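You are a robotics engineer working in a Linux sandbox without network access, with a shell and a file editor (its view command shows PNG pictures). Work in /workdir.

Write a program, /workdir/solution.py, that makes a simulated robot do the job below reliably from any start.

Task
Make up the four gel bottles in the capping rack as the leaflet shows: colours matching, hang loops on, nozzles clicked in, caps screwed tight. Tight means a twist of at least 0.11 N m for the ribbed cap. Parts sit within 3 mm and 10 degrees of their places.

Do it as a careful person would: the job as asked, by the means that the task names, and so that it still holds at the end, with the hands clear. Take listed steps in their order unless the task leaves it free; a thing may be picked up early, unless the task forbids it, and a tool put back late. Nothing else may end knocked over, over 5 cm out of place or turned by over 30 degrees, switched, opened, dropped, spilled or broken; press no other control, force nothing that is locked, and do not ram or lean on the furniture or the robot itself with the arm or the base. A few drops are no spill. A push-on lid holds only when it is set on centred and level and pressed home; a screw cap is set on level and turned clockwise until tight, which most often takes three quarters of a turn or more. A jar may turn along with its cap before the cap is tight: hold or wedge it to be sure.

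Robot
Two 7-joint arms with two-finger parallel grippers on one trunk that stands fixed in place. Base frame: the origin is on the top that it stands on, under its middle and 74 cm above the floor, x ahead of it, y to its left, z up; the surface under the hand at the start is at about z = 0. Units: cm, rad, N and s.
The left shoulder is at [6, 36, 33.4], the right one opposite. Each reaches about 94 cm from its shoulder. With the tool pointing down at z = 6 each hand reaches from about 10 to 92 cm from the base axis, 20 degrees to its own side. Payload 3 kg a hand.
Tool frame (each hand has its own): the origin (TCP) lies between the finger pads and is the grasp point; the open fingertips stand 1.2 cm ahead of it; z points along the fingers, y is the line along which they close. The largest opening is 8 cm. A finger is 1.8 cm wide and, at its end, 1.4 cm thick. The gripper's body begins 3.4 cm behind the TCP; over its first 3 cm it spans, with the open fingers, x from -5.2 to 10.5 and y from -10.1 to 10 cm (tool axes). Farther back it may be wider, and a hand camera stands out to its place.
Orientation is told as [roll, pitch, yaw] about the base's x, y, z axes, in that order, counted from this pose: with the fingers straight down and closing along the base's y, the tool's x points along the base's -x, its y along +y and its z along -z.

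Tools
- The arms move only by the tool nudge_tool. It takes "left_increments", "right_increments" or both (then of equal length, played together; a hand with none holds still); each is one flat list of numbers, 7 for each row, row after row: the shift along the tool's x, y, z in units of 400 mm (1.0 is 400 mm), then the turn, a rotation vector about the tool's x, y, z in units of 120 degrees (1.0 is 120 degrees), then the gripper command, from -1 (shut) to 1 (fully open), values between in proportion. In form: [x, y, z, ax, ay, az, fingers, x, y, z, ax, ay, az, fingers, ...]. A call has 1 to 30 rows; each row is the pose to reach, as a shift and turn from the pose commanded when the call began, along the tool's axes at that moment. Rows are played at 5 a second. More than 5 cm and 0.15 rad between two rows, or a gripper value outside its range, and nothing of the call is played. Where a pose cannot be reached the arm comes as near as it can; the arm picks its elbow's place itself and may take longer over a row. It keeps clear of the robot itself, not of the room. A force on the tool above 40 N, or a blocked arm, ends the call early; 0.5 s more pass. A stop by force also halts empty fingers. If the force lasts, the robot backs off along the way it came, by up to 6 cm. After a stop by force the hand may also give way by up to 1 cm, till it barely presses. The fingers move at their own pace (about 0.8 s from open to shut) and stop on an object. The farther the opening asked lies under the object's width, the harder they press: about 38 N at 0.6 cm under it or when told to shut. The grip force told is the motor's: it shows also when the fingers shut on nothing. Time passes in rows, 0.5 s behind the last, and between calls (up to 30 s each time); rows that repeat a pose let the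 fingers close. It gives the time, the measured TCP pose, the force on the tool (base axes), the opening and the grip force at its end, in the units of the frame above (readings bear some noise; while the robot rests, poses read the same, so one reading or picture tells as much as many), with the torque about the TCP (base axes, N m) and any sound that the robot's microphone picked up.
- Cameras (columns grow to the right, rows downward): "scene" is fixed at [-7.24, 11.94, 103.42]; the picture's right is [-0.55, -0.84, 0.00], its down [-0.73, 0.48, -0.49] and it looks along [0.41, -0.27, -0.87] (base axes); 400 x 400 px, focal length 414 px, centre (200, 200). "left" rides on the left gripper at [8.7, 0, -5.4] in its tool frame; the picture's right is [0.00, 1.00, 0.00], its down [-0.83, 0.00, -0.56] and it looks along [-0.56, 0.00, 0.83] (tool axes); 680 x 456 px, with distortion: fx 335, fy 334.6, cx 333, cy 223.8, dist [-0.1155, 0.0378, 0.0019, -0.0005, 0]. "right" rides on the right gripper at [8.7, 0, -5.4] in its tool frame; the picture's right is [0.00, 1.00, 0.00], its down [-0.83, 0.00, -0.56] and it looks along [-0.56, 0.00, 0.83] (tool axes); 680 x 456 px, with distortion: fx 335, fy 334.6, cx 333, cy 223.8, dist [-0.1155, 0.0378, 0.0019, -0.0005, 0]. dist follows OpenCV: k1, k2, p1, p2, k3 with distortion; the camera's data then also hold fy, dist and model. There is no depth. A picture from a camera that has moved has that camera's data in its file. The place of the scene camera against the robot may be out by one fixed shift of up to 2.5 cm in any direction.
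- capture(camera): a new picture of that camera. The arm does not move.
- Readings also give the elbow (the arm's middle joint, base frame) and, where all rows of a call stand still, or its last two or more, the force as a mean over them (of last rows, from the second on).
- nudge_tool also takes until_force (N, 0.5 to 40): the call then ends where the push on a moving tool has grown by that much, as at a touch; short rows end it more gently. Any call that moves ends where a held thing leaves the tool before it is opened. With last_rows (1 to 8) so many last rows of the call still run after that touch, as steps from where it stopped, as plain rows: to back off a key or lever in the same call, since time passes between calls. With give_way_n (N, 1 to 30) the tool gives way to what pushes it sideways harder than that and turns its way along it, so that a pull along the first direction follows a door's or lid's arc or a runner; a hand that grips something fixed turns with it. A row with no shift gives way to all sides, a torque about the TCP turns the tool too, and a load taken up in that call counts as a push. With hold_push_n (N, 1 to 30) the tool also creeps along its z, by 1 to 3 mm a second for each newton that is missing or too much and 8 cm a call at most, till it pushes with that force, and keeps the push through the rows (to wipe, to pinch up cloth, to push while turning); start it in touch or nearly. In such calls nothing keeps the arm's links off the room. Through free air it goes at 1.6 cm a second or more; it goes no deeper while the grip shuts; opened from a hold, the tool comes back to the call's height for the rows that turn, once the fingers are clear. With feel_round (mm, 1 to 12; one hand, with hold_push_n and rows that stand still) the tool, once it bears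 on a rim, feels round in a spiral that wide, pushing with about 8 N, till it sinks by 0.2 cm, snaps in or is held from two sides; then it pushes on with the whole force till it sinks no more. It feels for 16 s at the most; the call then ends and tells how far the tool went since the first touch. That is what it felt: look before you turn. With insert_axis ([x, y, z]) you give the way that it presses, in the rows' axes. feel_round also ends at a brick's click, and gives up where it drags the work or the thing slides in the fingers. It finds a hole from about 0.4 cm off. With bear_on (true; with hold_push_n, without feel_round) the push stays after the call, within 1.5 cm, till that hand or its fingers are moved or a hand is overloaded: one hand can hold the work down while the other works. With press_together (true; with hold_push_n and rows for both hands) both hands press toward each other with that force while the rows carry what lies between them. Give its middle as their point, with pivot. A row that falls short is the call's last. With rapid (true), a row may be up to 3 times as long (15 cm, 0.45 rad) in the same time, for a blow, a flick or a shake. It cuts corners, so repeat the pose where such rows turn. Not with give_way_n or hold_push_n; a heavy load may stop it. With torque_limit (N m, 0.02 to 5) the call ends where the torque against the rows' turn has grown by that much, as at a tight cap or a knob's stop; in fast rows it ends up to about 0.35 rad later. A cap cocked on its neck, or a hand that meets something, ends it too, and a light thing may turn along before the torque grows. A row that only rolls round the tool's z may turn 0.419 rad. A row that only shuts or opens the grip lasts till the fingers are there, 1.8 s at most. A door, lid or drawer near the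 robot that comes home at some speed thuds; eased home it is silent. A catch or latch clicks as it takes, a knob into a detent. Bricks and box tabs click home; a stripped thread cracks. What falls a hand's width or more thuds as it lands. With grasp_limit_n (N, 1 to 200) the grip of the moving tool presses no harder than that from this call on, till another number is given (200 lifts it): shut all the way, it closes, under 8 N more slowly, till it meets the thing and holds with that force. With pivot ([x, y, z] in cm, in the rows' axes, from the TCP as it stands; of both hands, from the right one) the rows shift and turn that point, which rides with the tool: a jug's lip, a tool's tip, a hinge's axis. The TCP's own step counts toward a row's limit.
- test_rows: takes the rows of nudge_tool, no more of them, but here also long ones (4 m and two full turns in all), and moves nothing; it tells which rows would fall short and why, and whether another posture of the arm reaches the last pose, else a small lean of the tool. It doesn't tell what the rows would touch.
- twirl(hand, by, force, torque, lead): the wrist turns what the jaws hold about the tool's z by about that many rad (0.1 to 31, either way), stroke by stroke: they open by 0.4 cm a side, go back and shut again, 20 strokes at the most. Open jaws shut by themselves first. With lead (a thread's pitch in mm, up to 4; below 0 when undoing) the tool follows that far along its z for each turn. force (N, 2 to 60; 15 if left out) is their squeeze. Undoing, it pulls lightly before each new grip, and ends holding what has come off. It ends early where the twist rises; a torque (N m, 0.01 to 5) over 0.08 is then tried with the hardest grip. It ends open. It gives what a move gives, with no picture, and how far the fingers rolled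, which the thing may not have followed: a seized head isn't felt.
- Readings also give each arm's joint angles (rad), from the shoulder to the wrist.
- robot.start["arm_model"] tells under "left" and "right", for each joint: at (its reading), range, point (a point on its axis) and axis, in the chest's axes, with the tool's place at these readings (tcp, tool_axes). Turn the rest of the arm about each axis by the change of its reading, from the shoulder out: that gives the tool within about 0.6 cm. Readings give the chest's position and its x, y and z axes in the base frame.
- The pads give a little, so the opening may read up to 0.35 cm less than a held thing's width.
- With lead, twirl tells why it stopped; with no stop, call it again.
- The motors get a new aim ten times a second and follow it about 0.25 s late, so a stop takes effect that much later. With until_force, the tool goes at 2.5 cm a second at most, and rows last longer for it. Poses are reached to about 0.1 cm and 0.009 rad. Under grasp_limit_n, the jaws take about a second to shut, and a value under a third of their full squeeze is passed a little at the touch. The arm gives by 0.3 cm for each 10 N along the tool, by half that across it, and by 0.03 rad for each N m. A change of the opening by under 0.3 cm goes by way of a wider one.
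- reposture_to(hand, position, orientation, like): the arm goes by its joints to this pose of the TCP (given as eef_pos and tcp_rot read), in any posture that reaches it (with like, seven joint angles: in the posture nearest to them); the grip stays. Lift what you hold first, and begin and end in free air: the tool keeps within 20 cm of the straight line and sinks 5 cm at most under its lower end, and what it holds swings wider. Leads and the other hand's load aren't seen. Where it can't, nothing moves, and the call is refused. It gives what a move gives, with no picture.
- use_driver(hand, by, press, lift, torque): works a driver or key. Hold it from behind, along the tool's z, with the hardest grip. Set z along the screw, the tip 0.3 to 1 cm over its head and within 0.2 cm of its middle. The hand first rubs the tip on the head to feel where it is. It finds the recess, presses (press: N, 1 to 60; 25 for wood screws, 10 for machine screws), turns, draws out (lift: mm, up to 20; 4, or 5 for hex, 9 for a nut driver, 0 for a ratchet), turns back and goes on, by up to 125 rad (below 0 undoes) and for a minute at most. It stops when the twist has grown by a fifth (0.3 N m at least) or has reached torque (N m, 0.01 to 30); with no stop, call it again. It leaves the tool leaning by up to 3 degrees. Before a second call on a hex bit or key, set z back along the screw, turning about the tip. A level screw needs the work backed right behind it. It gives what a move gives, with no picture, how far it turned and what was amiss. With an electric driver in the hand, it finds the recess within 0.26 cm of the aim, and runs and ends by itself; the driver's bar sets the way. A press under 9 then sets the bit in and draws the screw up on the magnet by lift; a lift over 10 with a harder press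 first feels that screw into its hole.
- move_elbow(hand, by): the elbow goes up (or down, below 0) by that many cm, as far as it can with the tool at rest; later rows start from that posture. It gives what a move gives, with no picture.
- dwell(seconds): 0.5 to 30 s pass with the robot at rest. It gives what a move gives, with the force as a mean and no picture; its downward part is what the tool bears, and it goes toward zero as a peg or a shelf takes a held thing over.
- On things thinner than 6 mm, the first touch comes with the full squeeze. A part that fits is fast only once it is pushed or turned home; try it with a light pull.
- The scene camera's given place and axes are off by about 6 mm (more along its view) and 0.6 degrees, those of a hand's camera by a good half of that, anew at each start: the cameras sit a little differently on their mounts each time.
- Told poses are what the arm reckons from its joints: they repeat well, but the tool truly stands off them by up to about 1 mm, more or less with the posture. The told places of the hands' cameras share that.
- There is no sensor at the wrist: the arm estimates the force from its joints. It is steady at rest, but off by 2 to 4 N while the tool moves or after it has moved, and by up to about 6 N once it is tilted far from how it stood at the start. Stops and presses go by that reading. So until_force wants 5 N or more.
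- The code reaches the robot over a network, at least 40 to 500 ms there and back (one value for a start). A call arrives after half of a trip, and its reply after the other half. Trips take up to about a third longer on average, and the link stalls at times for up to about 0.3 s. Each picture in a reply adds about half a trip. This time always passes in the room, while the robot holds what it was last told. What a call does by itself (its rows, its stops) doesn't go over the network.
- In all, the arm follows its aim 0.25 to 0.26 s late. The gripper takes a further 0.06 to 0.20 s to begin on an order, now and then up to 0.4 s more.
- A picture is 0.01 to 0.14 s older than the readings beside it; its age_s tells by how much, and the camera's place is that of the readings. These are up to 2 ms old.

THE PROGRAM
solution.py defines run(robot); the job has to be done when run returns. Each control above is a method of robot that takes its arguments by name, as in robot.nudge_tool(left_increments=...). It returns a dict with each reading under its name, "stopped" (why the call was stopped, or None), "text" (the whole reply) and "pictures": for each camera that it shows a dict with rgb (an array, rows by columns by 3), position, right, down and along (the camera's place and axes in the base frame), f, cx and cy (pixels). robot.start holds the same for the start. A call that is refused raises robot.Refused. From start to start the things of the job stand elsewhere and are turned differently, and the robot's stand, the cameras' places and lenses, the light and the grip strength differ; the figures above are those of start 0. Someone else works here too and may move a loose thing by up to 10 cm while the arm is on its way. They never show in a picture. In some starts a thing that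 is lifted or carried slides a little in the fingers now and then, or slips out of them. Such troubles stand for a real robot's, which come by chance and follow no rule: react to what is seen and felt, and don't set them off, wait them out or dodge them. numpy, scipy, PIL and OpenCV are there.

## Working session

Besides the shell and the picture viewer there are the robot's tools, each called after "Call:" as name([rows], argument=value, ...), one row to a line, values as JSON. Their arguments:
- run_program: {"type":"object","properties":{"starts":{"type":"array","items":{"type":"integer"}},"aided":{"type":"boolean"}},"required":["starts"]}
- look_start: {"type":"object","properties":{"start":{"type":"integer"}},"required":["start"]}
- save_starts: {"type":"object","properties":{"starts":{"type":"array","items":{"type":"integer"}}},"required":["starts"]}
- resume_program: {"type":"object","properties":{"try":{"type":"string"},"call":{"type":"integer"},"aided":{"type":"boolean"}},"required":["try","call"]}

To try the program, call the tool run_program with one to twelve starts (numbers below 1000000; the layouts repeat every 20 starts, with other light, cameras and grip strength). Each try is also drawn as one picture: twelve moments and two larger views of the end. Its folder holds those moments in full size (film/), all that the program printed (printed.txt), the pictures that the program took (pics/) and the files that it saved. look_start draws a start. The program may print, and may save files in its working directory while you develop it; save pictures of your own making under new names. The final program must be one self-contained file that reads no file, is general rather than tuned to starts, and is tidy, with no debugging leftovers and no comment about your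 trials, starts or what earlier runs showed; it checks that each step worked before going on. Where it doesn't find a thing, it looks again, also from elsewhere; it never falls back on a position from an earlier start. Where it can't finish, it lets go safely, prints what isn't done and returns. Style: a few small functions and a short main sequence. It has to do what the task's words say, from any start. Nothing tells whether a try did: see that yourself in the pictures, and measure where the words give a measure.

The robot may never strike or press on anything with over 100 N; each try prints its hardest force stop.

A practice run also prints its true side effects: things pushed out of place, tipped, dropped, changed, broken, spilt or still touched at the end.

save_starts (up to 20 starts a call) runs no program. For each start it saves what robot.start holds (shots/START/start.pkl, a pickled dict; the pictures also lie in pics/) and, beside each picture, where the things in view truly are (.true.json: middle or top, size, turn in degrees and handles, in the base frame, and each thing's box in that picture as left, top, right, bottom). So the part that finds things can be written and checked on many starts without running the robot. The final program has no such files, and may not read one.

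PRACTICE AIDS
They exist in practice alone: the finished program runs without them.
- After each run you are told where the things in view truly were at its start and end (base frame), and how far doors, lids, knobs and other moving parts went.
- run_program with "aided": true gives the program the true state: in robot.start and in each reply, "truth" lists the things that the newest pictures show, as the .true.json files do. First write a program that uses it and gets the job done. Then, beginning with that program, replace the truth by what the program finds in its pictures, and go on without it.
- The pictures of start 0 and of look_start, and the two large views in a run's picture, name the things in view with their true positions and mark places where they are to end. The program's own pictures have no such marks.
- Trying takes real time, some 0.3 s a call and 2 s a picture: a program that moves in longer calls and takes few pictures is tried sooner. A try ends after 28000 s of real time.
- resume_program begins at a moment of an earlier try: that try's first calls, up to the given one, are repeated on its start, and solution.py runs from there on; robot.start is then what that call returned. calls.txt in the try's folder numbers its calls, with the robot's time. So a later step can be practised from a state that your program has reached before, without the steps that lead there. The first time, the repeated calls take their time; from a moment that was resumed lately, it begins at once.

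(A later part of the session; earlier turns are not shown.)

Call:
run_program(starts=[142,47], aided=true)

```text
start 142: the program ran to its end; ended at 1835 s after 1311 calls; force stops 0; side effects: none; picture: runs/052_start142/film.png
truly, at the start (base frame, cm): open mint bottle middle [39.1, 33.4, 4.0], turned 151.0 degrees; hang loop middle [25.7, -29.1, 1.6], turned 0.0 degrees; open lemon bottle middle [39.7, 24.6, 4.0], turned -72.0 degrees; hang loop middle [32.2, -29.1, 1.6], turned 0.0 degrees; open rose bottle middle [16.2, -6.6, 4.0], turned -164.0 degrees; hang loop middle [31.2, -22.1, 1.6], turned 0.0 degrees; open lavender bottle middle [22.1, 33.2, 4.0], turned -16.0 degrees; hang loop middle [24.7, -22.1, 1.6], turned 0.0 degrees; dropper nozzle middle [37.9, -25.3, 1.6], turned 147.0 degrees; ribbed cap middle [17.9, -20.3, 2.1], turned 160.0 degrees; dropper nozzle middle [20.8, 24.8, 1.6], turned -156.0 degrees; ribbed cap middle [44.3, -3.4, 2.1], turned 134.0 degrees; dropper nozzle middle [38.1, -3.3, 1.6], turned -135.0 degrees; ribbed cap middle [44.2, -7.9, 2.1], turned -12.0 degrees; dropper nozzle middle [41.3, 6.4, 1.6], turned 173.0 degrees; ribbed cap middle [16.6, 6.1, 2.1], turned -123.0 degrees
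truly, at the end (base frame, cm): open mint bottle middle [39.1, 33.4, 4.0], turned 151.0 degrees; hang loop middle [25.7, -29.1, 1.6], turned 0.0 degrees; open lemon bottle middle [39.7, 24.6, 4.0], turned -72.0 degrees; hang loop middle [32.2, -29.1, 1.6], turned 0.0 degrees; open rose bottle middle [16.2, -6.6, 4.0], turned -164.0 degrees; hang loop middle [31.2, -22.1, 1.6], turned 0.0 degrees; open lavender bottle middle [22.1, 33.2, 4.0], turned -16.0 degrees; hang loop middle [24.7, -22.1, 1.6], turned 0.0 degrees; dropper nozzle middle [37.9, -25.3, 1.6], turned 147.0 degrees; ribbed cap middle [17.9, -20.3, 2.1], turned 160.0 degrees; dropper nozzle middle [20.8, 24.8, 1.6], turned -156.0 degrees; ribbed cap middle [44.3, -3.4, 2.1], turned 134.0 degrees; dropper nozzle middle [38.1, -3.3, 1.6], turned -135.0 degrees; ribbed cap middle [44.2, -7.9, 2.1], turned -12.0 degrees; dropper nozzle middle [41.0, 6.4, 1.6], turned 165.0 degrees; ribbed cap middle [16.6, 6.1, 2.1], turned -123.0 degrees
(0.15, 0) stops 0 bumps 0 gap 1.34
(0.2, 0) stops 0 bumps 0 gap 1.34
(0.15, -0.09) stops 0 bumps 0 gap 1.37

start 47: the program ran to its end; ended at 1637 s after 1311 calls; force stops 0; side effects: none; picture: runs/052_start47/film.png
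truly, at the start (base frame, cm): open mint bottle middle [45.1, 4.0, 4.0], turned 110.0 degrees; hang loop middle [30.7, -24.1, 1.6], turned 0.0 degrees; open lemon bottle middle [34.4, 40.1, 4.0], turned -27.0 degrees; hang loop middle [37.2, -24.1, 1.6], turned 0.0 degrees; open rose bottle middle [19.3, 8.6, 4.0], turned 139.0 degrees; hang loop middle [36.2, -17.1, 1.6], turned 0.0 degrees; open lavender bottle middle [21.7, 22.2, 4.0], turned -139.0 degrees; hang loop middle [29.7, -17.1, 1.6], turned 0.0 degrees; dropper nozzle middle [37.4, 7.6, 1.6], turned -79.0 degrees; ribbed cap middle [50.9, 4.0, 2.1], turned 64.0 degrees; dropper nozzle middle [28.5, 31.7, 1.6], turned 156.0 degrees; ribbed cap middle [50.0, -5.8, 2.1], turned 131.0 degrees; dropper nozzle middle [45.1, 9.1, 1.6], turned -127.0 degrees; ribbed cap middle [33.8, -33.6, 2.1], turned -142.0 degrees; dropper nozzle middle [20.5, 16.1, 1.6], turned 130.0 degrees; ribbed cap middle [43.5, 16.0, 2.1], turned -60.0 degrees
truly, at the end (base frame, cm): open mint bottle middle [45.1, 4.0, 4.0], turned 110.0 degrees; hang loop middle [30.7, -24.1, 1.6], turned 0.0 degrees; open lemon bottle middle [34.4, 40.1, 4.0], turned -27.0 degrees; hang loop middle [37.2, -24.1, 1.6], turned 0.0 degrees; open rose bottle middle [19.3, 8.6, 4.0], turned 139.0 degrees; hang loop middle [36.2, -17.1, 1.6], turned 0.0 degrees; open lavender bottle middle [21.7, 22.2, 4.0], turned -139.0 degrees; hang loop middle [29.7, -17.1, 1.6], turned 0.0 degrees; dropper nozzle middle [37.4, 7.6, 1.6], turned -79.0 degrees; ribbed cap middle [50.9, 4.0, 2.1], turned 64.0 degrees; dropper nozzle middle [28.5, 31.7, 1.6], turned 156.0 degrees; ribbed cap middle [50.0, -5.8, 2.1], turned 131.0 degrees; dropper nozzle middle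 [45.0, 8.8, 1.6], turned -120.0 degrees; ribbed cap middle [33.8, -33.6, 2.1], turned -142.0 degrees; dropper nozzle middle [20.5, 16.1, 1.6], turned 130.0 degrees; ribbed cap middle [43.5, 16.0, 2.1], turned -60.0 degrees
(0.15, 0) stops 0 bumps 0 gap 1.32
(0.2, 0) stops 0 bumps 0 gap 1.32
(0.15, -0.09) stops 0 bumps 1 gap 1.35
```

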